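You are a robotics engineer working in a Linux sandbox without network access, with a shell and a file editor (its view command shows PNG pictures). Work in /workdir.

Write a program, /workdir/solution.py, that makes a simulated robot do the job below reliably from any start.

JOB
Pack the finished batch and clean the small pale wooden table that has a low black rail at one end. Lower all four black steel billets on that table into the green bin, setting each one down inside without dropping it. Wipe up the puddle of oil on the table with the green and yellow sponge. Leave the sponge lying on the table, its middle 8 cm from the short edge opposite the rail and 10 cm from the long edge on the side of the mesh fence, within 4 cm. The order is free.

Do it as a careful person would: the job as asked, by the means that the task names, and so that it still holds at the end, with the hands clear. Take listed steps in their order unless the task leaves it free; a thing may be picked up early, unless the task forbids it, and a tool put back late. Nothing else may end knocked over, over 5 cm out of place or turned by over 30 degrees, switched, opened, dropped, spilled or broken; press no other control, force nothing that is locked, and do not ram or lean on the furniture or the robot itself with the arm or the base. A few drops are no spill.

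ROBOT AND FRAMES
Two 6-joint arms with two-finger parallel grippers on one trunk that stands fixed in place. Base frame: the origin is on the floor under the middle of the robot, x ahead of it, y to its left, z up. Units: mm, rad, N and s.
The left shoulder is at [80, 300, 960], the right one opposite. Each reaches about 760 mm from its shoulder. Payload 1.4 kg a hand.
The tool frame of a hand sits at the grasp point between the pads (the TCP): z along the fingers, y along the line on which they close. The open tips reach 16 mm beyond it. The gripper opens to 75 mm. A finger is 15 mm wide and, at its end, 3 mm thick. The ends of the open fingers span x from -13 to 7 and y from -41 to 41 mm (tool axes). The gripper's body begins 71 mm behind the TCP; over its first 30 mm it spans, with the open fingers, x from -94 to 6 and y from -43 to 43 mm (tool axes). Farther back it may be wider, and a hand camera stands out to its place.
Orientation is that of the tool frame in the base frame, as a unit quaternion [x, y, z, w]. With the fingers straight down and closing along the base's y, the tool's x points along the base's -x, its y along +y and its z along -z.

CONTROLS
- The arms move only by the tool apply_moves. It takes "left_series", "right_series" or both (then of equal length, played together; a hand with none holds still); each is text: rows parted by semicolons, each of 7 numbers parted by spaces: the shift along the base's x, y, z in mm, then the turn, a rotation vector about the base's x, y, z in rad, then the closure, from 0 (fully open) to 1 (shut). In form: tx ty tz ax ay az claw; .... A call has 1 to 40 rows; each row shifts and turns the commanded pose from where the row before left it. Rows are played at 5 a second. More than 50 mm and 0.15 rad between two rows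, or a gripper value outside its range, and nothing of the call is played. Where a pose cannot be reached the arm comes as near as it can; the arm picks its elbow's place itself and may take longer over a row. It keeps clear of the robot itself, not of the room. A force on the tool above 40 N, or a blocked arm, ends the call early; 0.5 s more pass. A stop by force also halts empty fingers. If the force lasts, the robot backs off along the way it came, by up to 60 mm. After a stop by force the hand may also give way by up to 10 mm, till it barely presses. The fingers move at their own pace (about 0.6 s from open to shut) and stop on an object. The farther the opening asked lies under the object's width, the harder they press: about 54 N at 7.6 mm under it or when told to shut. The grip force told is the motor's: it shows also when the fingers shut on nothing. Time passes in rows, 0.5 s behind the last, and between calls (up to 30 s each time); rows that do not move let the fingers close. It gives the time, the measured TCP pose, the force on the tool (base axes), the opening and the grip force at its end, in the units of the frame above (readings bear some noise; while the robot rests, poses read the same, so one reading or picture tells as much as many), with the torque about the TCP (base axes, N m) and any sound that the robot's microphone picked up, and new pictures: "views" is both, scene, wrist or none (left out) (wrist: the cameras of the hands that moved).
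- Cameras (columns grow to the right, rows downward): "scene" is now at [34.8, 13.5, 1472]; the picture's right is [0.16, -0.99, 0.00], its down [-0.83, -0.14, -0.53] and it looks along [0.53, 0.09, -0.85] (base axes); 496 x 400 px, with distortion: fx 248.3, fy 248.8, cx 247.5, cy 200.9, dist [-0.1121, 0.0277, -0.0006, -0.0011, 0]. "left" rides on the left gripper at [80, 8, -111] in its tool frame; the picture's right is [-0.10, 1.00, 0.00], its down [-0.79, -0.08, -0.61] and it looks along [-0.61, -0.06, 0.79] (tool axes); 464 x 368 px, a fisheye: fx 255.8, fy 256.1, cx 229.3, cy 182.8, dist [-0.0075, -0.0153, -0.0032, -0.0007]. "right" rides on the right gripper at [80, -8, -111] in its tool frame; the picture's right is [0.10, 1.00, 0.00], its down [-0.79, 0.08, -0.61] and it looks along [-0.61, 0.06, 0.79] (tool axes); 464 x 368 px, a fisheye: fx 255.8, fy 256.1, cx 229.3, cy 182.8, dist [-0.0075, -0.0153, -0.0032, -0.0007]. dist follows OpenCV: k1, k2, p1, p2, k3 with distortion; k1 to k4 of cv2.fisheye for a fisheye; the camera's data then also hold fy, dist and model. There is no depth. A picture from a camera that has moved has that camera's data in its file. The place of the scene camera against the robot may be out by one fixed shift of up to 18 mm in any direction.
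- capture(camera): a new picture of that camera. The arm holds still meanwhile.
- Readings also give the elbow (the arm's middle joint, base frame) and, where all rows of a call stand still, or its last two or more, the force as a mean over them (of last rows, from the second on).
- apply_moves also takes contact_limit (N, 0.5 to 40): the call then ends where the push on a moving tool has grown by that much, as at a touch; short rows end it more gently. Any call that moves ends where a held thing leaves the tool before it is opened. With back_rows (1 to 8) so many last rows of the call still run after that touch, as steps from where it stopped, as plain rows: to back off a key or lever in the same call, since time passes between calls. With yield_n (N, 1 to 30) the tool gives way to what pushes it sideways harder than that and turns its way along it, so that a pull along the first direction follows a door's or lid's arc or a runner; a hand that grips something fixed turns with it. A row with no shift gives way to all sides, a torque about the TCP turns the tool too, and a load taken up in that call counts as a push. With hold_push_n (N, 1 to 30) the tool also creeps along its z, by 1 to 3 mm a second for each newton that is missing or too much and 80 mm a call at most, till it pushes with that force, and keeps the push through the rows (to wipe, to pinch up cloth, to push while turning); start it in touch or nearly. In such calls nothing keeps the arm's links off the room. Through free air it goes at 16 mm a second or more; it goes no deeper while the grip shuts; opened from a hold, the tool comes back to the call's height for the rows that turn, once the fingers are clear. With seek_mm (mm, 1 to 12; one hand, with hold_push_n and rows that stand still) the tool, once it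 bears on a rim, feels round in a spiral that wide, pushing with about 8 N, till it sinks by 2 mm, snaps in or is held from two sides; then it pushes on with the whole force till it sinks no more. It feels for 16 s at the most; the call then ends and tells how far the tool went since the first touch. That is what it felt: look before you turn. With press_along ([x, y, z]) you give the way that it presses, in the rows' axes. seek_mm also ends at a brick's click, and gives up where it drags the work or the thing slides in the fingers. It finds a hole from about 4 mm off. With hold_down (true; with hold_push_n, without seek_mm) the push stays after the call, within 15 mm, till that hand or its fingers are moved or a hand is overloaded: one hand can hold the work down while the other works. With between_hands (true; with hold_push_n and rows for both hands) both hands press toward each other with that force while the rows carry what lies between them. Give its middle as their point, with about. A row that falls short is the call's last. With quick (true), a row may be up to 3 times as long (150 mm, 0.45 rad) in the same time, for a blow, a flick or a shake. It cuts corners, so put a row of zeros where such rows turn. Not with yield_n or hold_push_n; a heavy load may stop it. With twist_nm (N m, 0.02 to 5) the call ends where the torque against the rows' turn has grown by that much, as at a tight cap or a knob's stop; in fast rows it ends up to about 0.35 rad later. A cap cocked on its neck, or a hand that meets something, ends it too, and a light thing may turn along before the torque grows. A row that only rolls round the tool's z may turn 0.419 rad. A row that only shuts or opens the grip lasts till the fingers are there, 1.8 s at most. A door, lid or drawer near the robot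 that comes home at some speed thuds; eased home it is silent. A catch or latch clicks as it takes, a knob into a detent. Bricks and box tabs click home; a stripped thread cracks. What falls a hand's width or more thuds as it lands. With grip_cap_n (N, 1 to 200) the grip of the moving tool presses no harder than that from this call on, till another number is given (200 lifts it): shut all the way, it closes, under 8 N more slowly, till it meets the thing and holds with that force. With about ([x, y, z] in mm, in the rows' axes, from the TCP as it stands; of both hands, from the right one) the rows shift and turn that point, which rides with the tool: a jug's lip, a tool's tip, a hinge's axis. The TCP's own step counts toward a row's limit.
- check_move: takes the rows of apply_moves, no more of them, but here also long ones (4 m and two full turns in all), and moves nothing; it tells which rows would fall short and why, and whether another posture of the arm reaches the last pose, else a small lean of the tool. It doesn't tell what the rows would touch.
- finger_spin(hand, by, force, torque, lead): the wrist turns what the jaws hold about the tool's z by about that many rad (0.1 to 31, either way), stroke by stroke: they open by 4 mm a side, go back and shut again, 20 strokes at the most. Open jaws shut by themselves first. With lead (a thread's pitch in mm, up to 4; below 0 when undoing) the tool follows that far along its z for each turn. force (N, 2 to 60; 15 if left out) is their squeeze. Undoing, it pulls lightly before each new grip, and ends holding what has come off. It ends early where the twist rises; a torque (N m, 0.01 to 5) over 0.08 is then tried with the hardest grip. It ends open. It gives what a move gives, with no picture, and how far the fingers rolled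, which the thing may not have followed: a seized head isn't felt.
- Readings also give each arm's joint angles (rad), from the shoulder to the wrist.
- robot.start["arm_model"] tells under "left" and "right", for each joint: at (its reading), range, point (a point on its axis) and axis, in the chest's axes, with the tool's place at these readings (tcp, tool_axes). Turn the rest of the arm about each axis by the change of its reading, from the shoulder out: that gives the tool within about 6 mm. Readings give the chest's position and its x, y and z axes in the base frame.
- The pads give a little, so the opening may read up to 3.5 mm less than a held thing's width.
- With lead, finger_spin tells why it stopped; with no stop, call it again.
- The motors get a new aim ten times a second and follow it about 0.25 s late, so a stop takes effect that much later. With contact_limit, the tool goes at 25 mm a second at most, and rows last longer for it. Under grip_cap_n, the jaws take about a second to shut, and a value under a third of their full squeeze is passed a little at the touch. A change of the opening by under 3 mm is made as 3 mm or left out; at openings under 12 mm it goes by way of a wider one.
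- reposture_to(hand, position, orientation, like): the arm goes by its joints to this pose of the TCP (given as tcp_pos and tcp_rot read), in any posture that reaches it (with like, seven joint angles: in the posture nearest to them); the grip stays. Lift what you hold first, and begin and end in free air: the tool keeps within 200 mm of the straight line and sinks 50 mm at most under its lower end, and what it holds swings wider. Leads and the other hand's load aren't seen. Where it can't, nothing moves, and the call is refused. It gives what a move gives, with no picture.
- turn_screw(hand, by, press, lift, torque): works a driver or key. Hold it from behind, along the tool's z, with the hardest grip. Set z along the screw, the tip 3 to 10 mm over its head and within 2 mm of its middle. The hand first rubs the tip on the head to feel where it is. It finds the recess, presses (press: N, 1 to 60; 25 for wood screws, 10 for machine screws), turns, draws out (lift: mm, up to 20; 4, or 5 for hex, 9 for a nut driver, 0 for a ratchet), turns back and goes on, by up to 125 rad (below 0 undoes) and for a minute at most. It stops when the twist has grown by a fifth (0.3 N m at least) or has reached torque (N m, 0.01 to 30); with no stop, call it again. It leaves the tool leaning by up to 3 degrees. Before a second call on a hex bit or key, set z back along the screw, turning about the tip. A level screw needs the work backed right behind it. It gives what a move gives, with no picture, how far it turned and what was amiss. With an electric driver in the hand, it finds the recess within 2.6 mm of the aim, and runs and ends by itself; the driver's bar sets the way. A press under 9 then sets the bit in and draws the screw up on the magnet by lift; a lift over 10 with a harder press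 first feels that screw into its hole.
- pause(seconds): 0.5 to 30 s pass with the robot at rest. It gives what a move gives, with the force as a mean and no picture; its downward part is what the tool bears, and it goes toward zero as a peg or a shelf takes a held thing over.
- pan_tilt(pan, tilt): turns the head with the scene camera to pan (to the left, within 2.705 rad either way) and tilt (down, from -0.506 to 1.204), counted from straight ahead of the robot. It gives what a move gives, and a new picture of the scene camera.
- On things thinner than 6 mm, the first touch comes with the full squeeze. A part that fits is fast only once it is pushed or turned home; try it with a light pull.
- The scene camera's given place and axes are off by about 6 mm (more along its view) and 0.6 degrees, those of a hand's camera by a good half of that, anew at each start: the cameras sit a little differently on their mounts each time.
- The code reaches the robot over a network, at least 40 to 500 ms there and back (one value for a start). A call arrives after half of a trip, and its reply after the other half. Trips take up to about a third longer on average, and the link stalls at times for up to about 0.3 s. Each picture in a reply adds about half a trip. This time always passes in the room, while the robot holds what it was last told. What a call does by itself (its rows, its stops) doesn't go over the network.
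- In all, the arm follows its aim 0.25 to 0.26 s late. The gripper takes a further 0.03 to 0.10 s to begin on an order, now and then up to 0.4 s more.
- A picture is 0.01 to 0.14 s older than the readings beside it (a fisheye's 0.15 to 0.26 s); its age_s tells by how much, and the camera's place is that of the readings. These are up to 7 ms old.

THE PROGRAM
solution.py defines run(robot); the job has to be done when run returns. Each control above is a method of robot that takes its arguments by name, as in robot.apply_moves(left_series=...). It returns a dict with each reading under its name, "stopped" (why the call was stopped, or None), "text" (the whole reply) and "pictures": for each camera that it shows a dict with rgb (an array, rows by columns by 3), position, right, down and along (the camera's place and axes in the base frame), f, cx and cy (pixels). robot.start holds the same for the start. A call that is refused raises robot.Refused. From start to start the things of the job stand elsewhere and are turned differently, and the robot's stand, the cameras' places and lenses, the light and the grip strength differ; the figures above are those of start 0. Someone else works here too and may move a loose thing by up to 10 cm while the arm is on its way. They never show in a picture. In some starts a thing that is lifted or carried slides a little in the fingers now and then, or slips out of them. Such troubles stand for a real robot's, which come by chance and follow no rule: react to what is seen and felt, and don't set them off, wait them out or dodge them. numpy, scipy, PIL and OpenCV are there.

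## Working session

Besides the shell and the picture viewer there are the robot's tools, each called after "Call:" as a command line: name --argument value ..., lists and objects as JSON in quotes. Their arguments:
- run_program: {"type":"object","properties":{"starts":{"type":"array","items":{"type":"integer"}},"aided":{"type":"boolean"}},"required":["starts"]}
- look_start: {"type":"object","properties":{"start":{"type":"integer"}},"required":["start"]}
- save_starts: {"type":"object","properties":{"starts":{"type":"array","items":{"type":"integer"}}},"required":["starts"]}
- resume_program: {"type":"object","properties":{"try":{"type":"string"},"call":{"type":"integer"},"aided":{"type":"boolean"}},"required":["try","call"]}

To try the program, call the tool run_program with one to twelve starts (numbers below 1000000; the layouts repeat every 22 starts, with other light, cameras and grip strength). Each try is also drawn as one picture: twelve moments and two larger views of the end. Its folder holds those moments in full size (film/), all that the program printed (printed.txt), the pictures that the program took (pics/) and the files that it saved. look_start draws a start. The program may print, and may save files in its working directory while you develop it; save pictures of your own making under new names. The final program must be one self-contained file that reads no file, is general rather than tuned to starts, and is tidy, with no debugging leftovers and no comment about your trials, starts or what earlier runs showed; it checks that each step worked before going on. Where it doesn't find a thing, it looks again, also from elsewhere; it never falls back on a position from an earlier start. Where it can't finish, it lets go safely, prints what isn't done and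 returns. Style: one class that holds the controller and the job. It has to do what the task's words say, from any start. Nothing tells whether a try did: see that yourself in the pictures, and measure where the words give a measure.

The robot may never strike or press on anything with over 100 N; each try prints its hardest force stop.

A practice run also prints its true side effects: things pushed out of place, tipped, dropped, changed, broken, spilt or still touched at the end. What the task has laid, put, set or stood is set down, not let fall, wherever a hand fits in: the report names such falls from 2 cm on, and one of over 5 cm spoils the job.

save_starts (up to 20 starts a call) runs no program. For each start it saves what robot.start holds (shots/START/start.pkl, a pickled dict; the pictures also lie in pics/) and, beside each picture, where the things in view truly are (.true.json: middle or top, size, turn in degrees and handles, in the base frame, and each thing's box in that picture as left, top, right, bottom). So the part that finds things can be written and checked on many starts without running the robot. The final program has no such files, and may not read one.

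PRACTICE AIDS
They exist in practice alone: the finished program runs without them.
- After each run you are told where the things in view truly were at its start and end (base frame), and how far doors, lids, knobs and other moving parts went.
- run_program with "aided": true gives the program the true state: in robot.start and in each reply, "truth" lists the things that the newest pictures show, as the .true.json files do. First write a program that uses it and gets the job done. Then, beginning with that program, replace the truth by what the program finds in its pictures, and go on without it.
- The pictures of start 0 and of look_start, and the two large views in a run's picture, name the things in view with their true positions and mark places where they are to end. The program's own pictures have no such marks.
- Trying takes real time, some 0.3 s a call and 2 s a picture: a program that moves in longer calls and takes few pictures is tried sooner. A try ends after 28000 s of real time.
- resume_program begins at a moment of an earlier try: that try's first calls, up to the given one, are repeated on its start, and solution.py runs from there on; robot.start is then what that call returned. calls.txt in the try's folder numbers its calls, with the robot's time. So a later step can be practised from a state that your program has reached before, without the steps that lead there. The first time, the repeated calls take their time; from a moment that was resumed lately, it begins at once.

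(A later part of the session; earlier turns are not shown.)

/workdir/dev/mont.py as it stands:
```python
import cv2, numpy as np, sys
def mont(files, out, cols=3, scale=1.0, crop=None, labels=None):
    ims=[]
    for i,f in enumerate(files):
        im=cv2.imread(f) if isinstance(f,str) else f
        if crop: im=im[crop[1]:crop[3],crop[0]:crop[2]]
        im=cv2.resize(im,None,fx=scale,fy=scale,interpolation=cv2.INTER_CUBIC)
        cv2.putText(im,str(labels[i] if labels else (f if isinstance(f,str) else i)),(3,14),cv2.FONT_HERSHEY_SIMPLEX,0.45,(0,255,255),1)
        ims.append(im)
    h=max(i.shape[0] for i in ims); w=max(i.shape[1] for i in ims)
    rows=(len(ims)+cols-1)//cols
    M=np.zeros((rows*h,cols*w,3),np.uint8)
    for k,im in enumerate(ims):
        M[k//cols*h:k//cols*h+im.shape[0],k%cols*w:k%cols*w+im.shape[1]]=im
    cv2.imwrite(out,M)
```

```bash
cd /workdir && cut -c1-200 $(ls -d runs/*_start0 | tail -1)/notes.txt | sed 's/  */ /g' | tail -n +7
```

```text
PLAN left [75.8 68.5] [20. 0. -0.4] stage (array([110.8, 68.5]), 0) 0.7s
 8 go l [ 71.6 68.5 122.9] [20. 0. -0.4] off [-1.2 -0.3 3.1] [-0.4 0.1 -0.3] F [ 0.5 -0.4 1.3] op 53.9 el 1.18 t 21.0
 9 look l [ 74.3 71.9 122.9] [19.7 0. -0.4] d [ 3.9 3.7 -3.1] [0.5 0.3 0.3] sd [0.7 0.7 0.6] tab54/99 bin95/97 spo62/98 bil13/99 bil62/93 bil64/99 bil65/98 0.2s
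 10 go l [71.8 68.4 57.9] [20. 0. -0.4] off [ 0.4 0.3 -3.2] [ 0.4 0.6 -0.1] F [0.7 1.1 1.5] op 53.9 el 1.27 t 24.9
 11 look l [72. 68.9 55.3] [19.4 0.3 -0.6] d [-0.1 0.1 0.7] [-0. -0. -0.1] sd [0.3 0.5 0.5] tab71/96 bin65/93 spo41/98 bil2/73 bil61/84 bil68/96 bil72/81 0.2s
 12 go l [71.4 68.3 22.9] [20. 0. -0.4] off [-1.6 1.2 -3.2] [ 0.4 -0.1 0.2] F [-1.2 1.4 1.5] op 53.9 el 1.31 t 28.0
 13 look l [70.9 70. 18.9] [19.9 0.4 -0.2] d [ 1.1 0.5 -0.8] [0. 0.1 0.1] sd [0.3 0.6 0.4] tab75/97 bin20/99 bil48/90 bil52/85 bil53/85 0.2s
 14 go l [71.4 68.2 22.9] [20. 0. -0.4] off [-0.8 1.8 -3.1] [ 0.4 0.2 -0.1] F [ 0.7 -1. -2. ] op 53.9 el 1.31 t 30.3
 15 go l [71.4 68.2 22.9] [20. 0. -0.4] off [-0.5 1.3 -2. ] [0.3 0.1 0. ] F [ 1.2 -1.6 -2. ] op 53.9 el 1.31 t 31.7
 16 go l [71.4 68.2 22.9] [20. 0. -0.4] off [ 0.4 -0.3 0. ] [0.1 0. 0. ] F [ 0.4 1.5 -1.7] op 53.9 el 1.30 t 33.1
 18 go l [71.5 67.2 68. ] [20.2 0. -0.4] off [-0.7 -1.1 -1.8] [-0.1 0.4 -0.1] F [ -0.2 -0.8 -11.3] op 32.9 el 1.26 t 37.9
 19 look l [68.9 66.7 63.6] [19.6 0.3 -0.6] d [-1.8 0.6 -2.6] [ 0.3 0.2 -0.1] sd [0.4 0.6 0.5] tab79/96 bin70/94 bil5/99 bil63/87 bil70/94 bil30/88 0.1s
 load [72.9 66.8 40.5] [ 0.3 0.6 -0.6] pad [ 0.1 0. 17.1] sd [0.9 1.1 1.5]
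SET table [110.8 68.5 0. ] [ 0. 0. -0.4]
 20 go l [106.6 68.5 68. ] [20.2 0. -0.4] off [ 1.6 -1.1 5.4] [-0.9 0.1 0.1] F [-4.9 7.5 -7.8] op 32.9 el 1.14 t 40.5
 21 look l [106.6 66. 74.7] [20.1 -1. -0.3] d [-1.5 -1.4 1.2] [-0.1 -0.1 -0.1] sd [0.7 0.6 0.5] tab43/98 bin63/94 spo16/87 bil45/99 bil59/96 bil30/91 0.2s
 load [110.8 65.6 51.6] [-1. 0.1 -0.3] pad [ 0.1 0. 17.1] sd [0.9 1. 1.4]
 22 go l [106.6 68.5 68. ] [20.2 0. -0.4] off [-1. -1.9 2.5] [-0.3 -0.2 -0.2] F [ 1.4 -1.3 -7.4] op 32.9 el 1.14 t 43.0
 23 go l [106.6 68.5 68. ] [20.2 0. -0.4] off [ 0.2 0.8 -1.6] [0.3 0.2 0. ] F [-3.7 6. -7.1] op 32.9 el 1.13 t 44.4
 24 go l [106.6 68.5 29. ] [20.2 0. -0.4] off [-0.4 -1. 0.9] [-0.2 -0.2 -0.1] F [-0.8 0.7 -5.8] op 32.9 el 1.18 t 46.9
 25 go l [106.6 68.5 23. ] [20.2 0. -0.4] off [-2.2 3.6 -2.7] [ 0.8 0.4 -0. ] F [-4.6 5.3 3.3] op 32.9 el 1.18 t 49.0
LETGO inbin [-183.4 -193.4 20.3] [19.7 0.8 -0.5] tip 98.6 fbase 78.1 body 76.6 motor 87.8 wrist 75.4 stalk 100.0 cam 100.0 | bin [287.6 265.6] 0.1
 27 go l [104.3 72.4 63.9] [19.6 0.9 -0.6] off [ 0.8 0.1 -4.3] [ 0. -0.1 0.3] F [-0.3 -0.6 -2.4] op 44.8 el 1.14 t 53.8
 28 look l [106.2 71.7 60.6] [19.9 0.8 -0.3] d [ 1.1 -0.8 1. ] [-0.2 -0.2 0. ] sd [0.7 0.5 0.4] tab43/99 bin58/98 spo18/94 bil46/99 bil62/99 bil72/94 0.2s
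 truth let(109,70,16|0,0) bin(286,265,62|0,0) let(77,144,16|0,0) let(72,221,16|0,0) let(62,328,16|0,0) nge(216,75,16|None,None) 
 model bin(287,265,0|0) spo(215,75,0|-90) bil(62,328,0|0) bil(71,220,0|0) bil(76,144,0|0) bil(110,70,-1|0)
PLAN left [110.7 70.7] [28. 0. -0.4] stage None 0.5s
 29 go l [105.6 70.7 120.7] [28. 0. -0.4] off [1.8 0.3 1.4] [ 0.1 -0.3 0.4] F [ 0.7 -0.2 -0.5] op 53.9 el 1.21 t 57.4
 30 look l [108.1 72.2 121. ] [28.3 0.3 0.1] d [ 0.6 1.2 -1.1] [ 0.2 -0. 0.1] sd [0.6 0.6 0.5] tab70/97 bin101/95 spo75/98 bil4/84 bil37/99 bil43/97 bil58/98 0.2s
 31 go l [105.7 70.8 55.7] [28. 0. -0.4] off [ 0.6 -0.4 3.8] [-0. -0.6 -0. ] F [0.3 0. 1.9] op 53.9 el 1.32 t 61.3
 32 look l [108.4 70.4 61.2] [28.7 -0.3 -0.3] d [ 2.1 -0. 1.6] [-0.3 -0.1 0.2] sd [0.5 0.5 0.4] tab46/96 bin67/97 spo47/97 bil41/95 bil59/98 bil71/96 0.2s
 33 go l [105.9 70.7 20.7] [28. 0. -0.4] off [-1.4 0.2 -0.3] [-0.3 0.2 0.1] F [-0.9 1.7 2.2] op 53.9 el 1.35 t 64.6
 34 look l [104.3 70.9 19.9] [27.6 -0.1 -0.5] d [-0.2 -0.1 -0.5] [ 0.2 0.1 -0.2] sd [0.6 0.5 0.4] tab34/99 bin14/99 spo6/99 bil33/73 bil71/71 bil61/86 1.3s
 36 go l [104.2 71.1 64.2] [27.6 -0. -0.7] off [-1.2 0.4 -6.4] [ 0.3 0.5 -0.1] F [ 1.3 -2.1 -10.1] op 32.9 el 1.31 t 71.4
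 37 look l [101.4 72.4 55.4] [27. 0.4 -0.8] d [-1.6 0.9 -2.5] [ 0.2 0.2 -0.1] sd [0.7 0.6 0.4] tab45/99 bin71/93 spo8/77 bil44/92 bil66/90 bil35/69 0.2s
 load [107.4 72.5 34.6] [ 0.4 0.7 -0.8] pad [-1.2 0. 15.5] sd [0.9 0.6 0.8]
SET bin [ 53. -33. 7.6] [-16. 0. 0.]
 38 go l [334.5 238. 177.6] [ 27.6 -16. 0.1] off [ 0.7 -1.2 5.5] [-0.3 0.1 0.1] F [-8.9 3.1 -8.9] op 32.9 el 0.90 t 78.2
 39 look l [333.5 233.7 187.7] [ 27.9 -16.1 -0.3] d [-1.7 -3.1 4.7] [ 0.2 -0.4 -0.4] sd [1.5 1.2 0.5] tab56/96 bin144/92 bil7/88 0.2s
 load [339.7 227.9 167.9] [-16.1 -0.2 -0.2] pad [-1.2 0. 15.5] sd [4. 3.4 4.1]
 40 go l [334.1 237.4 177.6] [ 27.6 -16. -0.4] off [ 0.3 -0.5 -2.1] [-0.1 0. 0.2] F [ 2.7 -1.6 -6.2] op 32.9 el 0.94 t 81.1
 41 go l [334.1 237.4 107.6] [ 27.6 -16. -0.4] off [-0.1 -1. 5.7] [-0.4 -0.2 -0.4] F [-0.3 -0.3 -5.5] op 32.9 el 1.12 t 84.5
 42 look l [334.3 237.8 113.2] [ 28.1 -16.4 -1. ] d [ 0.3 1.4 -0.1] [ 0. -0.3 -0. ] sd [1.3 1.1 0.3] bin144/79 bil24/73 1.4s
 load [340.5 231.9 93.4] [-16.4 -0.4 -0.8] pad [-1.2 0. 15.5] sd [1.7 2.5 3.1]
 43 go l [334.1 237.2 107.6] [ 27.6 -16. -0.2] off [-2.5 -0. -2.8] [ 0.1 0.4 -0.1] F [-5.9 2.7 -7.5] op 32.9 el 1.13 t 88.1
 44 go l [334.1 237.2 107.6] [ 27.6 -16. -0.2] off [1.9 1.1 1.2] [-0.2 -0.1 0.4] F [-8.4 2.9 -6.8] op 32.9 el 1.11 t 89.5
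 45 go l [334.1 237.2 67.6] [ 27.6 -16. -0.2] off [ 0.5 -1.3 1.1] [-0.2 -0.5 -0.1] F [ 0.9 -0.8 -5.2] op 32.9 el 1.18 t 92.0
 46 look l [335. 237.9 69. ] [ 27.9 -16.3 -0.3] d [0.4 1.9 0.4] [-0.2 0.2 0.1] sd [1.4 1.2 0.4] bin82/85 bil23/60 0.8s
 load [341.3 232. 49.2] [-16.3 -0.3 -0.3] pad [-1.2 0. 15.5] sd [1.5 2.4 3.2]
 47 go l [334.1 236.9 33.6] [ 27.6 -16. -0.1] off [-0.9 0.1 -1.1] [-0.3 0. 0. ] F [-0.3 0.1 -5.6] op 32.9 el 1.21 t 96.0
 48 go l [334.1 236.9 27.6] [ 27.6 -16. -0.1] off [-2.7 2.5 -2.5] [ 1.5 0.6 -0.4] F [-5.9 1.6 3.8] op 32.9 el 1.19 t 98.2
LETGO inbin [ 44.1 -24.8 25.1] [ 26.9 -14.5 -0.3] tip 19.8 fbase 16.5 body 16.0 motor 31.9 wrist 33.7 stalk 33.2 cam 8.6 | bin [287.4 264.3] -0.1
 50 go l [332.2 238.9 70. ] [ 27.2 -14.6 -0.6] off [ 2.3 -1.9 -6.4] [-0.3 -0.3 0.2] F [-0.8 -0.9 -2.5] op 44.8 el 1.15 t 102.9
 51 look l [335.7 236.6 64.9] [ 27.7 -15.3 -0.4] d [ 1.2 -0.4 1.3] [-0.4 -0.3 0.1] sd [1.2 1.2 0.3] bin97/93 bil66/56 1.4s
 truth let(336,232,20|0,0) bin(286,265,62|0,0) let(77,144,16|0,0) let(72,221,16|0,0) let(62,328,16|0,0) nge(216,75,16|None,None) 
 model bin(287,264,0|0) spo(215,75,0|-90) bil(63,328,0|0) bil(71,220,0|0) bil(76,144,0|0) bil(337,234,6|0)
PLAN left [ 76.6 144.2] [16. -0. 0.2] stage (array([111.6, 109.2]), 0) 1.0s
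 52 go l [ 72.7 144.2 123.2] [16. -0. 0.2] off [ 2.6 -0.7 7.8] [-0.6 -0.9 0.2] F [0.6 0.4 1.6] op 53.9 el 1.55 t 111.0
 53 look l [ 74.7 143.1 130.3] [17. -0.2 0.7] d [-0.6 -0.4 -0.7] [ 0.4 -0.1 0.3] sd [0.9 1.3 0.8] tab68/99 bin85/99 spo61/97 bil27/99 bil64/99 bil64/98 0.2s
 54 go l [ 72.8 144.6 58.2] [16. 0. 0.2] off [ 0.4 1.3 -0.9] [ 0.8 0.1 -0.1] F [-1.3 -0.8 1.8] op 53.9 el 1.64 t 115.1
 55 look l [ 72.9 145.4 58.1] [16.1 0.6 -0.1] d [-0.3 -0.5 0.8] [-0.2 -0.1 -0.2] sd [0.3 0.7 0.5] tab107/98 bin79/99 spo16/99 bil27/96 bil72/94 bil72/94 0.2s
 56 go l [ 72.8 144.7 23.2] [16. 0. 0.2] off [-0.1 0.7 -0.9] [ 0.2 -0.3 0. ] F [-0.9 -0.8 2.3] op 53.9 el 1.68 t 118.2
 57 look l [ 73.4 145.1 22.4] [16.3 0.1 0.1] d [ 0.7 -0.3 0.1] [-0.1 -0. -0.1] sd [0.2 0.6 0.4] tab105/98 bin65/99 bil21/90 bil56/76 bil58/81 0.4s
 59 go l [ 72.5 144.9 66.2] [16. -0. 0.] off [-1.4 0.8 -2.9] [-0.2 0.9 0.1] F [ -0.5 -0.7 -11.2] op 32.9 el 1.65 t 124.1
 60 look l [ 69.5 146.4 60.8] [15. 0.1 0.1] d [-1.5 0.7 -2.4] [0.3 0.2 0. ] sd [0.3 0.7 0.4] tab126/99 bin81/99 spo8/99 bil27/93 bil71/98 bil28/87 0.2s
 load [ 73.6 146.5 39.6] [0.1 1. 0.1] pad [-0.6 0. 15. ] sd [1.1 2.2 3.4]
SET table [111.6 109.2 0. ] [0. 0. 0.2]
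 61 go l [107.1 109.2 66.2] [16. 0. 0.2] off [ 0.2 -1. 3.6] [-0.3 0. -0.4] F [-5.4 6. -7.2] op 32.9 el 1.32 t 126.9
 62 look l [107. 108.5 70.1] [15.9 -0.2 -0.1] d [-0.3 0.3 0.3] [0.1 0.2 0.1] sd [0.6 0.8 0.5] tab58/99 bin80/99 spo11/99 bil12/99 bil57/87 bil28/87 0.2s
 load [111.4 108.4 48.9] [-0.2 0.2 -0.1] pad [-0.6 0. 15. ] sd [1.1 2.2 3.4]
 63 go l [107.1 109.2 66.2] [16. 0. 0.2] off [ 0.1 -1.3 0.3] [-0.4 -0.3 -0.2] F [ 0.9 -1.3 -6.5] op 32.9 el 1.33 t 129.1
 64 go l [107.1 109.2 27.2] [16. 0. 0.2] off [1.3 0.5 0.3] [-0.2 -0.2 0.5] F [ 0.3 -0.5 -5.1] op 32.9 el 1.36 t 131.7
 65 go l [107.1 109.2 21.2] [16. 0. 0.2] off [-4.7 4.2 -2.5] [ 1.1 0.5 -0.4] F [-3.1 3.9 4.2] op 32.9 el 1.37 t 133.9
LETGO inbin [-184.9 -152.5 18.7] [15.6 1.1 -0.1] tip 57.8 fbase 37.5 body 36.2 motor 48.6 wrist 71.7 stalk 88.3 cam 100.0 | bin [287.6 265.6] -0.1
 67 go l [102.7 113.6 63.7] [15.7 1.1 -0.2] off [ 1. -0.5 -4.5] [0.1 0.1 0.1] F [ 2. -1.2 -1.9] op 44.8 el 1.33 t 138.7
 68 look l [105.2 113.9 58.9] [15.5 1.2 -0. ] d [ 1.6 0.7 -0.3] [-0. 0.1 0.1] sd [0.6 0.7 0.4] tab55/99 bin77/97 spo23/95 bil13/99 bil62/84 bil71/94 0.2s
 truth let(336,232,20|0,0) bin(286,265,62|0,0) let(110,113,16|0,0) let(72,221,16|0,0) let(62,328,16|0,0) nge(216,75,16|None,None) 
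 model bin(287,265,0|0) spo(215,75,0|-89) bil(62,328,0|0) bil(71,220,0|0) bil(337,234,6|0) bil(110,113,-1|0)
PLAN left [110.5 113.4] [32. 0. 0.1] stage None 0.5s
 69 go l [105.1 113.4 120.4] [32. 0. 0.1] off [ 2.3 -1. 1.5] [-0.4 -0.3 0.1] F [ 4.9 -7.3 0.2] op 53.9 el 1.54 t 142.6
 70 look l [107.6 112.7 122.1] [32.4 -0.3 0.4] d [0.2 0.4 0.2] [ 0.1 -0.2 0.1] sd [0.6 0.7 0.5] tab73/98 bin130/91 spo75/99 bil9/91 bil40/99 bil53/99 0.2s
 71 go l [105.6 113.4 55.4] [32. 0. 0.1] off [ 0.9 -0.7 4. ] [-0.1 -0.5 -0.2] F [ 1.8 -2.7 1.9] op 53.9 el 1.63 t 146.5
 72 look l [107. 112.1 60. ] [32.6 -0.3 -0.1] d [ 0.6 -0.6 0.6] [-0.2 -0.1 -0.1] sd [0.6 0.6 0.4] tab69/92 bin94/96 spo54/96 bil7/99 bil53/75 bil70/93 0.5s
 73 go l [105.6 113.2 20.4] [32. 0. 0.2] off [0.1 0.9 0.1] [-0. -0. -0.] F [-0.3 -1.1 1.4] op 53.9 el 1.65 t 150.1
 74 look l [105.2 113.2 20.4] [32. -0.1 -0. ] d [-0.5 -0.9 -0.1] [-0.1 0. -0.2] sd [1. 0.8 0.4] tab40/98 bin56/95 spo7/89 bil52/58 bil56/68 2.2s
 76 go l [104.5 113.2 64.6] [32. 0.1 -0.1] off [-0.6 0.8 -4.6] [0.1 0.5 0.2] F [ 0.7 -0.8 -10.2] op 32.9 el 1.62 t 157.7
 77 look l [102.9 115.2 57.3] [31.2 0.4 -0. ] d [-1. 1.3 -2.7] [ 0.2 0.3 -0.1] sd [0.7 0.7 0.5] tab50/99 bin108/93 spo26/96 bil8/99 bil57/79 bil31/63 0.5s
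 load [107.8 115.4 36.9] [ 0.4 0.6 -0. ] pad [ 0.3 -0. 15.4] sd [1. 0.6 0.7]
SET bin [53. 31.9 6.8] [12. 0. 0.]
 78 go l [335. 293.5 176.7] [31.8 12. 0.4] off [ 0.2 -1.1 3.2] [-0.4 -0.1 -0.3] F [-9.3 4.6 -9.1] op 32.9 el 0.84 t 164.8
 79 look l [333.5 290.2 186.9] [32.2 11.5 -0.8] d [-1.7 -2.2 6.9] [-0.1 -0.3 -1. ] sd [1.2 1.1 0.4] tab32/99 bin159/86 bil49/49 bil3/99 0.9s
 load [338.8 294.2 167. ] [11.5 -0.4 -0.9] pad [ 0.3 -0. 15.4] sd [3.6 3.2 4.7]
 80 go l [334.7 293. 176.7] [31.8 12. -0.2] off [-0.4 -1.8 2.4] [-0.4 -0. -0.3] F [ 1.4 -0.1 -4.6] op 32.9 el 0.84 t 168.2
 81 go l [334.7 293. 176.7] [31.8 12. -0.2] off [-1.1 0.8 -3.8] [-0. 0.5 0.4] F [-8.3 3.4 -8.3] op 32.9 el 0.85 t 169.6
 82 go l [334.7 293. 176.7] [31.8 12. -0.2] off [ 2.7 -2.4 2.3] [ 0.1 -0.6 -0.2] F [ 5.4 -2.6 -6.5] op 32.9 el 0.83 t 171.0
 83 go l [334.7 293. 106.7] [31.8 12. -0.2] off [0.5 0.1 2.7] [-0.3 -0.1 0.3] F [ 0.8 -1.5 -5.6] op 32.9 el 1.05 t 174.5
 84 look l [334.7 293.1 108.6] [32.1 11.6 0.4] d [-0.5 0. -0.8] [-0.2 -0.3 0.3] sd [0.9 1. 0.4] bin114/82 bil68/54 bil21/89 1.1s
 load [339.9 297.2 88.7] [11.6 -0.3 0.4] pad [ 0.3 -0. 15.4] sd [1.2 2. 2.6]
 85 go l [335.5 291.6 66.7] [31.8 12. -0.8] off [-1. -0.2 -0.2] [-0. 0.1 -0.1] F [-0.4 -0.6 -5.1] op 32.9 el 1.11 t 179.0
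 86 look l [335.2 292.2 65.6] [31.8 11.8 -1.1] d [ 0.7 0.8 -0.9] [-0.2 -0.1 -0.3] sd [0.9 0.9 0.3] bin57/69 bil69/56 bil26/66 1.3s
 load [343.8 296.9 42.1] [11.8 1.9 -0.7] pad [-3.7 -0. 19. ] sd [1.3 0.8 1. ]
 87 go l [331.4 290.4 70.1] [33.8 12. -0.1] off [ -3.2 3.2 -11.7] [ 0.6 1.3 -0.2] F [ 7.8 -4. -9.4] op 32.9 el 1.18 t 182.5
 88 go l [331.4 290.4 70.1] [33.8 12. -0.1] off [ 1.3 -1.9 2.3] [-0.2 -0.7 0.4] F [ 2.7 -0.9 -9.8] op 32.9 el 1.18 t 184.3
 89 go l [331.4 290.4 70.1] [33.8 12. -0.1] off [1.9 0.6 1.6] [-0. -0.4 0.1] F [-3.5 1.8 -7.1] op 32.9 el 1.18 t 185.7
 90 go l [331.4 290.4 36.1] [33.8 12. -0.1] off [ 0.3 -2.2 8.3] [-0.2 -0.5 -0.3] F [ 5.1 -3. -6.5] op 32.9 el 1.21 t 188.1
 91 go l [331.4 290.4 30.1] [33.8 12. -0.1] off [-7.4 2.5 -4.5] [ 0.1 1.7 -0.1] F [-1.8 -0.1 3.3] op 32.9 el 1.22 t 190.3
LETGO inbin [36.3 29.5 25.6] [32. 12.1 -0.5] tip 15.7 fbase 8.1 body 7.7 motor 31.4 wrist 29.8 stalk 18.4 cam -2.4 | bin [287.7 263.5] -0.1
 93 go l [327.1 292.6 69.9] [32.3 12.4 -0.4] off [ 2.4 0.4 -2.2] [-0.2 -0.7 0.2] F [ 0.4 0.3 -1.2] op 44.8 el 1.18 t 195.1
 94 look l [330. 291.3 68. ] [33.3 12. -0.2] d [ 0.5 -1.8 0.3] [-0.1 -0.2 -0.2] sd [0.9 0.8 0.3] bin75/68 bil62/63 bil70/49 1.4s
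 truth let(335,232,20|0,0) bin(285,265,62|0,0) let(328,299,20|0,0) let(72,221,16|0,0) let(62,328,16|0,0) nge(216,75,16|None,None) 
 model bin(287,263,0|0) spo(215,74,0|-89) bil(61,327,0|0) bil(71,220,0|0) bil(336,229,6|0) bil(332,295,5|-1)
PLAN left [ 61.9 327.8] [ 4. 0. -0.6] stage None 0.6s
 95 go l [ 59.4 327.9 123.8] [ 4. 0. -0.6] off [ 1.8 -1.3 5.1] [ 0.2 -0.7 0.4] F [0.6 0.4 2.2] op 53.9 el 2.04 t 202.8
 96 look l [ 61.5 328.8 130.7] [4.7 0.7 1.2] d [0.4 2.2 1.8] [0.6 0. 1.4] sd [1.2 0.7 1.1] tab129/99 bin60/91 spo51/99 bil63/99 bil60/99 0.2s
 97 go l [ 60. 328.4 58.8] [ 4. 0. -0.5] off [-2.1 1.9 -1.2] [0.4 0.5 0.1] F [-1.5 0.5 1.4] op 53.9 el 2.16 t 206.9
 98 look l [ 57.1 329.8 58.2] [ 3.5 0.4 -0.6] d [-0.8 -0.4 0.5] [ 0. 0. -0.2] sd [0.8 0.5 0.8] tab101/99 spo24/97 bil69/99 bil60/99 0.1s
 99 go l [ 59.6 328.6 23.8] [ 4. 0. -0.4] off [ 1.1 -0.7 0.3] [-0.1 0.1 -0. ] F [-0.4 -1.3 3. ] op 53.9 el 2.18 t 209.9
100 look l [ 61. 328.3 24.4] [ 3.9 -0.2 -0.4] d [0.4 0.4 0.3] [-0. 0. 0.] sd [0.6 0.5 0.6] tab84/94 spo25/99 bil58/96 bil51/99 0.2s
102 go l [ 60.9 328.2 69.1] [ 3.9 -0.2 -0.2] off [-1.4 -0.6 0.5] [-0.4 0.2 -0. ] F [ -0.2 -0.6 -10.8] op 32.9 el 2.15 t 215.5
103 look l [ 59.9 328. 68.3] [ 3.7 -0.5 -0.2] d [ 0.4 0.3 -1.3] [0.1 0.1 0.1] sd [0.8 0.6 0.8] tab80/97 bin7/99 spo29/99 bil69/99 bil22/88 0.2s
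 load [ 61. 327.8 44.2] [-0.5 0.3 -0.2] pad [ 1.3 0. 17.2] sd [1. 1.9 3.6]
SET bin [-53. -33. 7.6] [-16. 0. 0.]
104 go l [232.4 238.9 180.8] [ 3.9 -16. -0.4] off [ 1. -0.5 -0. ] [-0.1 -0.1 -0.2] F [-8.4 2.5 -9.6] op 32.9 el 0.88 t 221.1
105 look l [233.6 236.4 180.6] [ 3.9 -15.5 -0.7] d [ 0.2 -1.9 -0.1] [ 0.6 0.2 -0.1] sd [0.9 0.9 0.4] tab48/99 bin152/94 spo72/98 bil16/85 bil47/95 bil27/80 0.2s
 load [234.7 229.9 157.4] [-15.5 0.1 -0.8] pad [ 1.3 0. 17.2] sd [1. 1.9 3.6]
106 go l [231.9 238.5 110.8] [ 3.9 -16. -0. ] off [ 0.3 -0.2 0.6] [-0. -0. 0.2] F [ 0.3 -0.8 -5.3] op 32.9 el 1.14 t 225.6
107 look l [232.3 238.3 111.9] [ 3.8 -16. 0.2] d [0.1 0. 0.5] [0. 0.2 0. ] sd [0.7 0.5 0.2] tab53/99 bin184/99 spo58/99 bil30/87 bil26/61 0.2s
 load [237.3 231.9 89.5] [-16. -0.2 0.2] pad [-2.4 -0. 16.4] sd [1.3 2. 3.5]
108 go l [228.2 238. 110. ] [ 3.6 -16. -0.1] off [-3. 0.6 -6.7] [ 0.3 0.6 -0.1] F [ 7.6 -2.8 -8.8] op 32.9 el 1.18 t 227.9
109 go l [228.2 238. 110. ] [ 3.6 -16. -0.1] off [1.4 0.4 1.8] [-0.3 -0. 0. ] F [ -1.2 -0.1 -10.1] op 32.9 el 1.15 t 229.6
110 go l [228.2 238. 70. ] [ 3.6 -16. -0.1] off [ 0.3 -2.4 4.3] [-0.4 -0.4 -0.2] F [-0.8 0.6 -5.8] op 32.9 el 1.23 t 232.2
111 look l [230. 239.1 74.3] [ 4. -16.5 -0.2] d [ 1.6 3.5 -0. ] [-0.2 -0. 0.3] sd [0.6 0.5 0.2] tab23/99 bin161/93 spo43/95 bil16/48 0.3s
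 load [235.1 232.4 52. ] [-16.5 -0.5 -0.1] pad [-2.4 -0. 16.4] sd [6. 2.7 4.9]
112 go l [228.3 238.3 70. ] [ 3.6 -16. -0.1] off [-0.2 0.5 0.5] [-0.3 0.2 0.1] F [-5.7 2.2 -6.8] op 32.9 el 1.22 t 234.6
113 go l [228.3 238.3 36. ] [ 3.6 -16. -0.1] off [-1.1 -0.9 -0.7] [-0.1 -0.1 -0. ] F [-1.6 1.1 -5.4] op 32.9 el 1.26 t 236.9
114 go l [228.3 238.3 30. ] [ 3.6 -16. -0.1] off [-0.5 4.2 -1.2] [ 1. -0.1 0.1] F [ 0.8 -0.1 2.3] op 32.9 el 1.26 t 239.1
LETGO inbin [-58.4 -22.3 28.9] [ 3.7 -15. 0.1] tip 22.5 fbase 22.0 body 21.6 motor 30.1 wrist 56.2 stalk 10.7 cam 15.1 | bin [286.2 264.7] -0.1
116 go l [228.4 241.5 72.5] [ 3.6 -15.2 -0. ] off [ 0.3 0.2 -4.4] [0.2 0.3 0. ] F [-0.7 -0.3 -1.4] op 44.8 el 1.21 t 243.9
117 look l [227.3 239.8 68.5] [ 3.2 -15.2 -0.1] d [-1.3 -2. 0.4] [-0.2 0.1 -0.2] sd [0.6 0.5 0.2] tab24/99 bin172/94 spo44/99 bil11/32 bil9/48 bil12/71 0.3s
 truth let(335,232,20|0,0) bin(285,265,62|0,0) let(328,299,20|0,0) let(72,221,16|0,0) let(227,233,20|0,0) nge(216,75,16|None,None) 
 model bin(286,265,0|0) spo(217,74,0|-90) bil(71,221,0|0) bil(336,229,6|0) bil(329,297,5|0) bil(232,235,6|0)
 !! plan_billet raised: RuntimeError('no billet can be brought to a free place in the bin')
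```

```bash
cd /workdir && cat > dev/show.py <<'E'
import sys,glob; sys.path.insert(0,'/workdir/dev')
from mont import mont
run=sys.argv[1]; ns=[int(x) for x in sys.argv[4:]]
f=[f'/workdir/runs/{run}/v%03d.jpg'%n for n in ns]
mont(f,'/workdir/dev/m0.png',int(sys.argv[2]),float(sys.argv[3]),labels=ns)
E
python dev/show.py 011_start0 3 0.9 39 42 46 51 74 79 84 86 94
```

```text
(no output)
```

View /workdir/dev/m0.png

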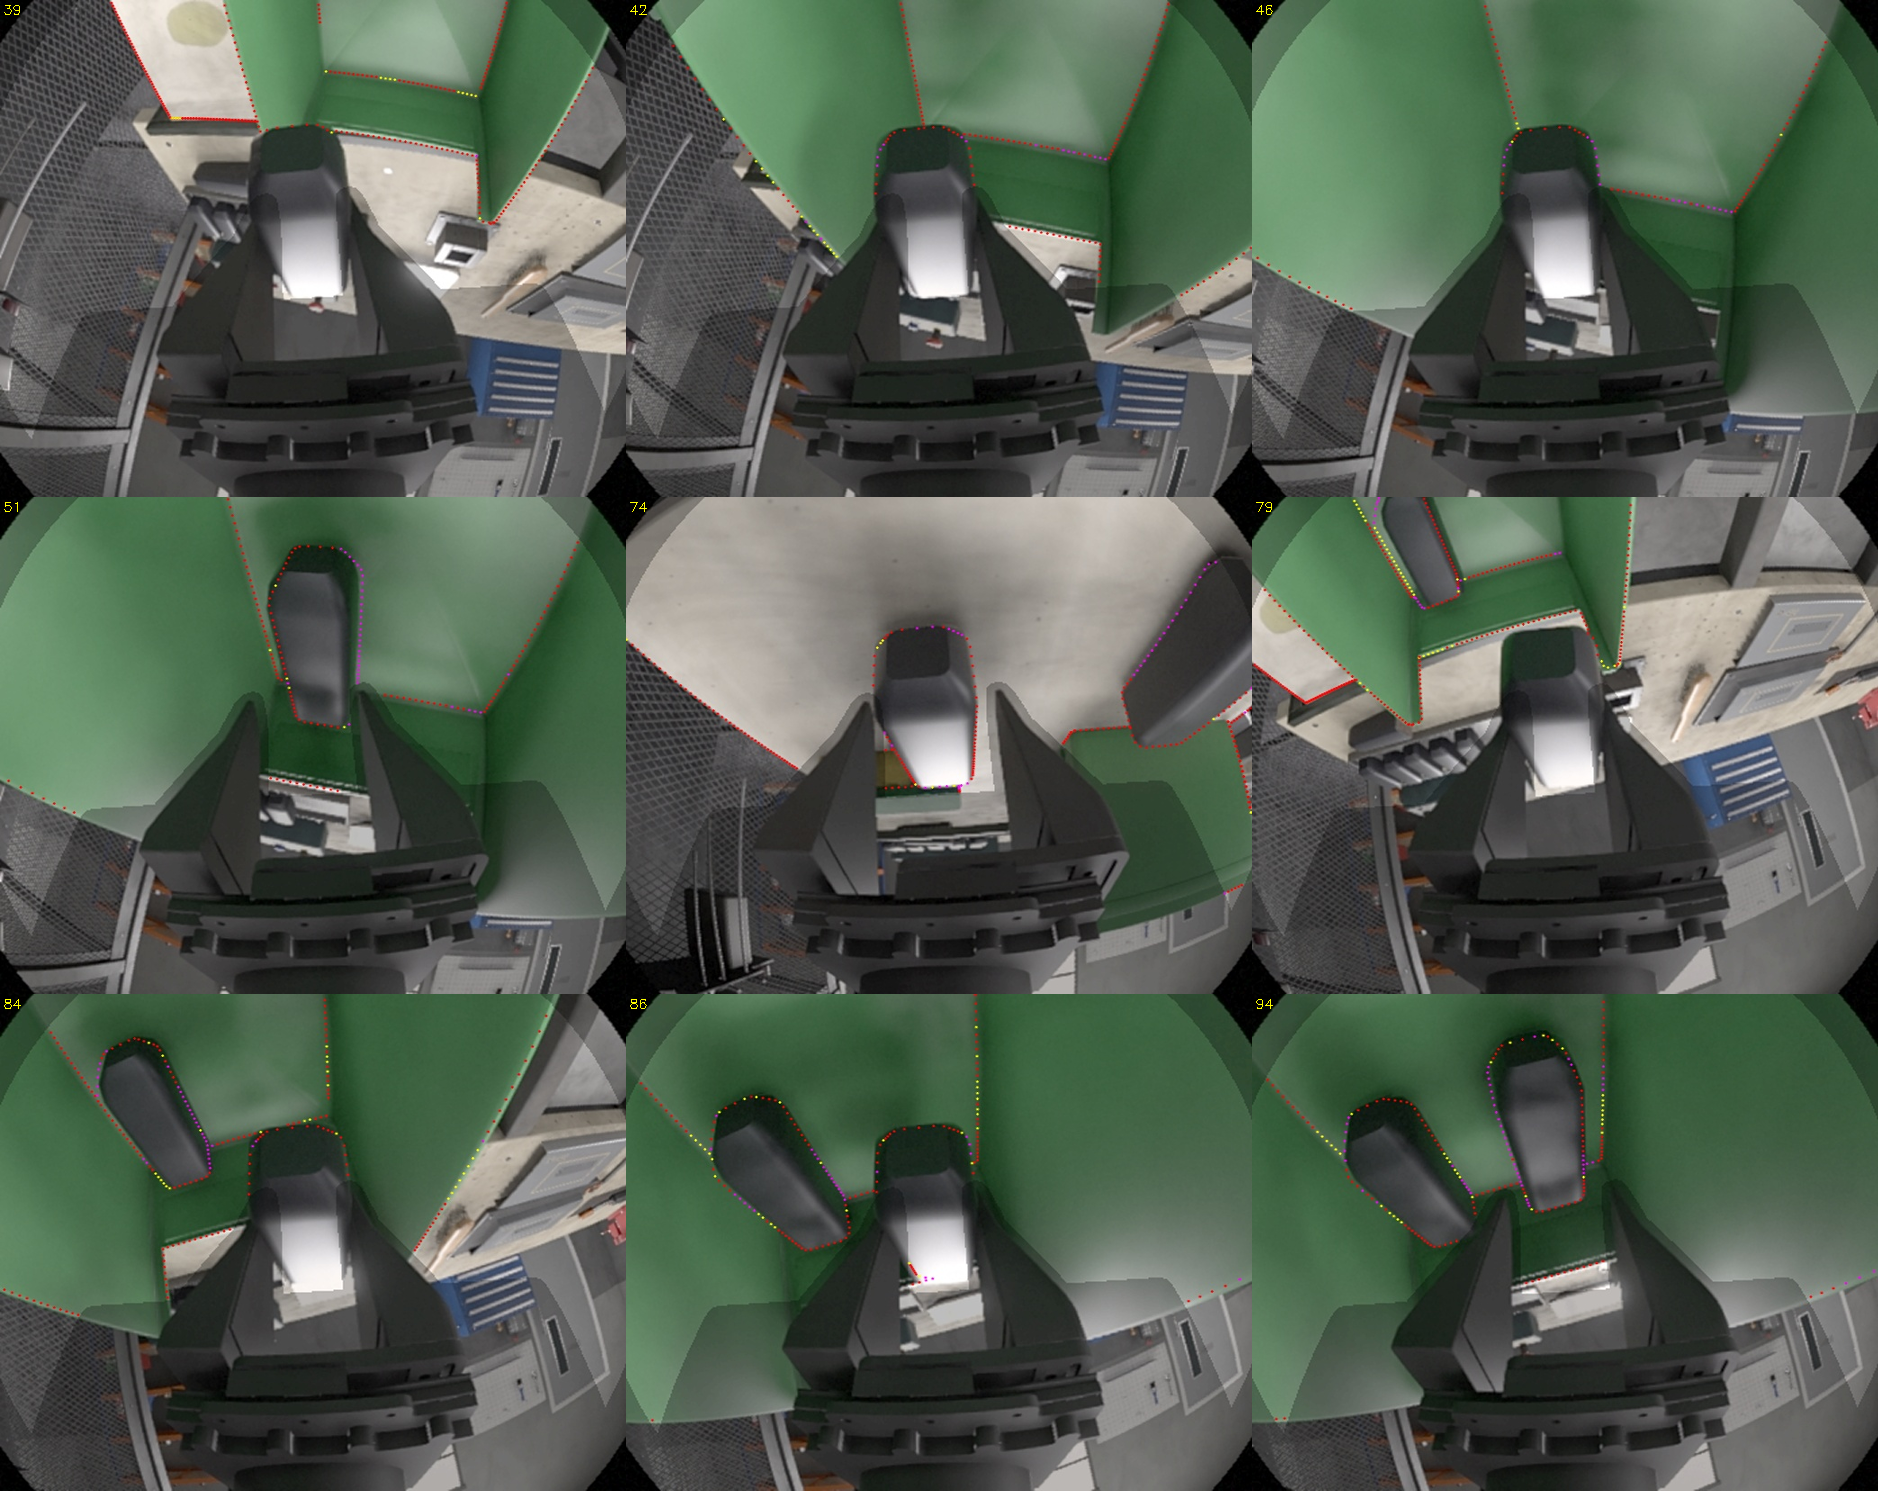

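```bash
cd /workdir && python - <<'E'
exec(open('dev/lib.py').read())
L=pickle.load(open('runs/011_start0/log.pkl','rb'))
for n in (5,7,13,39,42,46,51,74,84,86,94,105,111,117):
    im=L[n][2]['pictures']['left']['rgb']; print(n,'body',im[300:320,200:260].reshape(-1,3).mean(0),'max',np.percentile(im.reshape(-1,3),95,axis=0))
np.set_printoptions(linewidth=250)
im=L[51][2]['pictures']['left']['rgb']
print(im[80,190:280:2].T)
im=L[86][2]['pictures']['left']['rgb']
print(im[120,55:145:2].T)
im=L[74][2]['pictures']['left']['rgb']
print(im[80:125,215].T); print(im[80,375:430].T)
ims=[cv2.resize(L[n][2]['pictures']['left']['rgb'][...,::-1],None,fx=1.35,fy=1.35,interpolation=cv2.INTER_CUBIC) for n in (51,86,74,105,111,117)]
mont(ims,'dev/m0.png',3,1,labels=[51,86,74,105,111,117])
E
```

```text
5 body [31.8 30.9 31.6] max [156. 149. 138.]
7 body [29.9 29.  29.7] max [156. 148. 137.]
13 body [27.2 26.3 26.7] max [149. 142. 134.]
39 body [21.1 21.7 20.6] max [190. 179. 164.]
42 body [20.  21.7 19.8] max [147. 142. 135.]
46 body [21.8 23.9 21.7] max [115. 125. 115.]
51 body [20.7 23.  20.7] max [ 99. 114.  99.]
74 body [22.5 21.5 21.6] max [162. 154. 145.]
84 body [20.5 21.9 20.4] max [149. 142. 133.]
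86 body [23.5 25.2 23.4] max [141. 141. 139.]
94 body [20.9 22.9 20.9] max [113. 113. 110.]
105 body [22.4 21.6 21.8] max [160. 152. 140.]
111 body [23.2 23.7 22.9] max [173. 164. 152.]
117 body [23.4 23.9 23.1] max [180. 170. 158.]
[[42 54 50 45 12 10 12 16 19 20 20 20 20 19 21 21 21 22 23 24 24 24 24 25 26 26 26 29 25 21 18 21 17  9  7  7 10 16 34 35 37 37 39 39 40]
 [68 77 73 67 26 16 17 20 21 23 22 22 22 21 23 24 23 24 24 26 25 25 25 26 27 27 27 30 26 22 19 22 20 13 15 20 28 35 55 57 59 61 63 64 66]
 [43 55 51 47 15 12 15 19 21 23 22 23 23 22 23 23 24 24 25 27 27 26 27 27 29 28 28 31 27 23 20 22 19 10  9 10 13 17 36 36 37 38 40 40 42]]
[[19 24 27 37 21  7  9 13 14 14 14 15 16 15 15 16 17 16 17 17 18 19 19 20 21 21 23 24 23 21 18 14 12  9  7  6  7  4  6  6  7  6  7  9 29]
 [45 49 52 58 38 17 14 16 17 17 18 18 19 18 18 19 19 19 20 19 21 22 21 23 22 23 25 25 24 21 19 15 13 12 11 11 13 11 13 15 17 17 21 26 50]
 [22 25 29 38 23  9 11 14 16 16 16 16 18 17 17 19 19 19 20 19 20 22 21 23 23 24 26 27 26 23 21 17 13 11  9  7  7  5  6  7  7  7  9 11 30]]
[[57 56 55 53 49 44 42 39 37 35 32 32 32 31 31 27 19 13 12 11 12 12 12 12 11 11 12 11 12 11 11 11 11 12 12 11 11 10 11 11 11 12 12 12 12]
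 [54 52 52 51 46 42 39 36 34 32 29 30 30 29 28 25 18 12 12 11 12 12 11 12 11 12 12 12 12 11 12 11 11 12 12 11 11 11 12 11 11 12 12 12 12]
 [49 48 47 46 42 37 35 33 31 29 27 27 27 26 25 23 17 12 12 11 12 11 11 11 10 11 12 11 12 11 11 11 11 11 11 11 11 10 11 12 12 12 13 12 12]]
[[113 111 112 113 114 113 112 111 110 110 110 109 108 107 107 104 102 101 100  97  95  93  89  84  79  76  72  68  62  53  48  42  39  37  36  34  31  23  17  16  17  17  16  18  18  17  16  16  16  16  16  16  17  17  16]
 [106 105 105 105 106 105 105 105 104 104 103 102 102 101 101  98  97  96  95  92  89  87  83  78  74  71  67  64  57  49  44  39  36  35  33  32  29  21  15  15  16  16  15  16  17  16  15  15  15  16  15  16  17  17  15]
 [ 98  96  97  97  98  97  97  96  96  96  96  95  94  94  93  90  89  88  87  85  83  81  77  72  68  65  62  59  53  46  41  36  32  31  30  29  27  19  14  14  15  15  14  15  15  15  14  14  15  15  14  15  16  16  15]]
```

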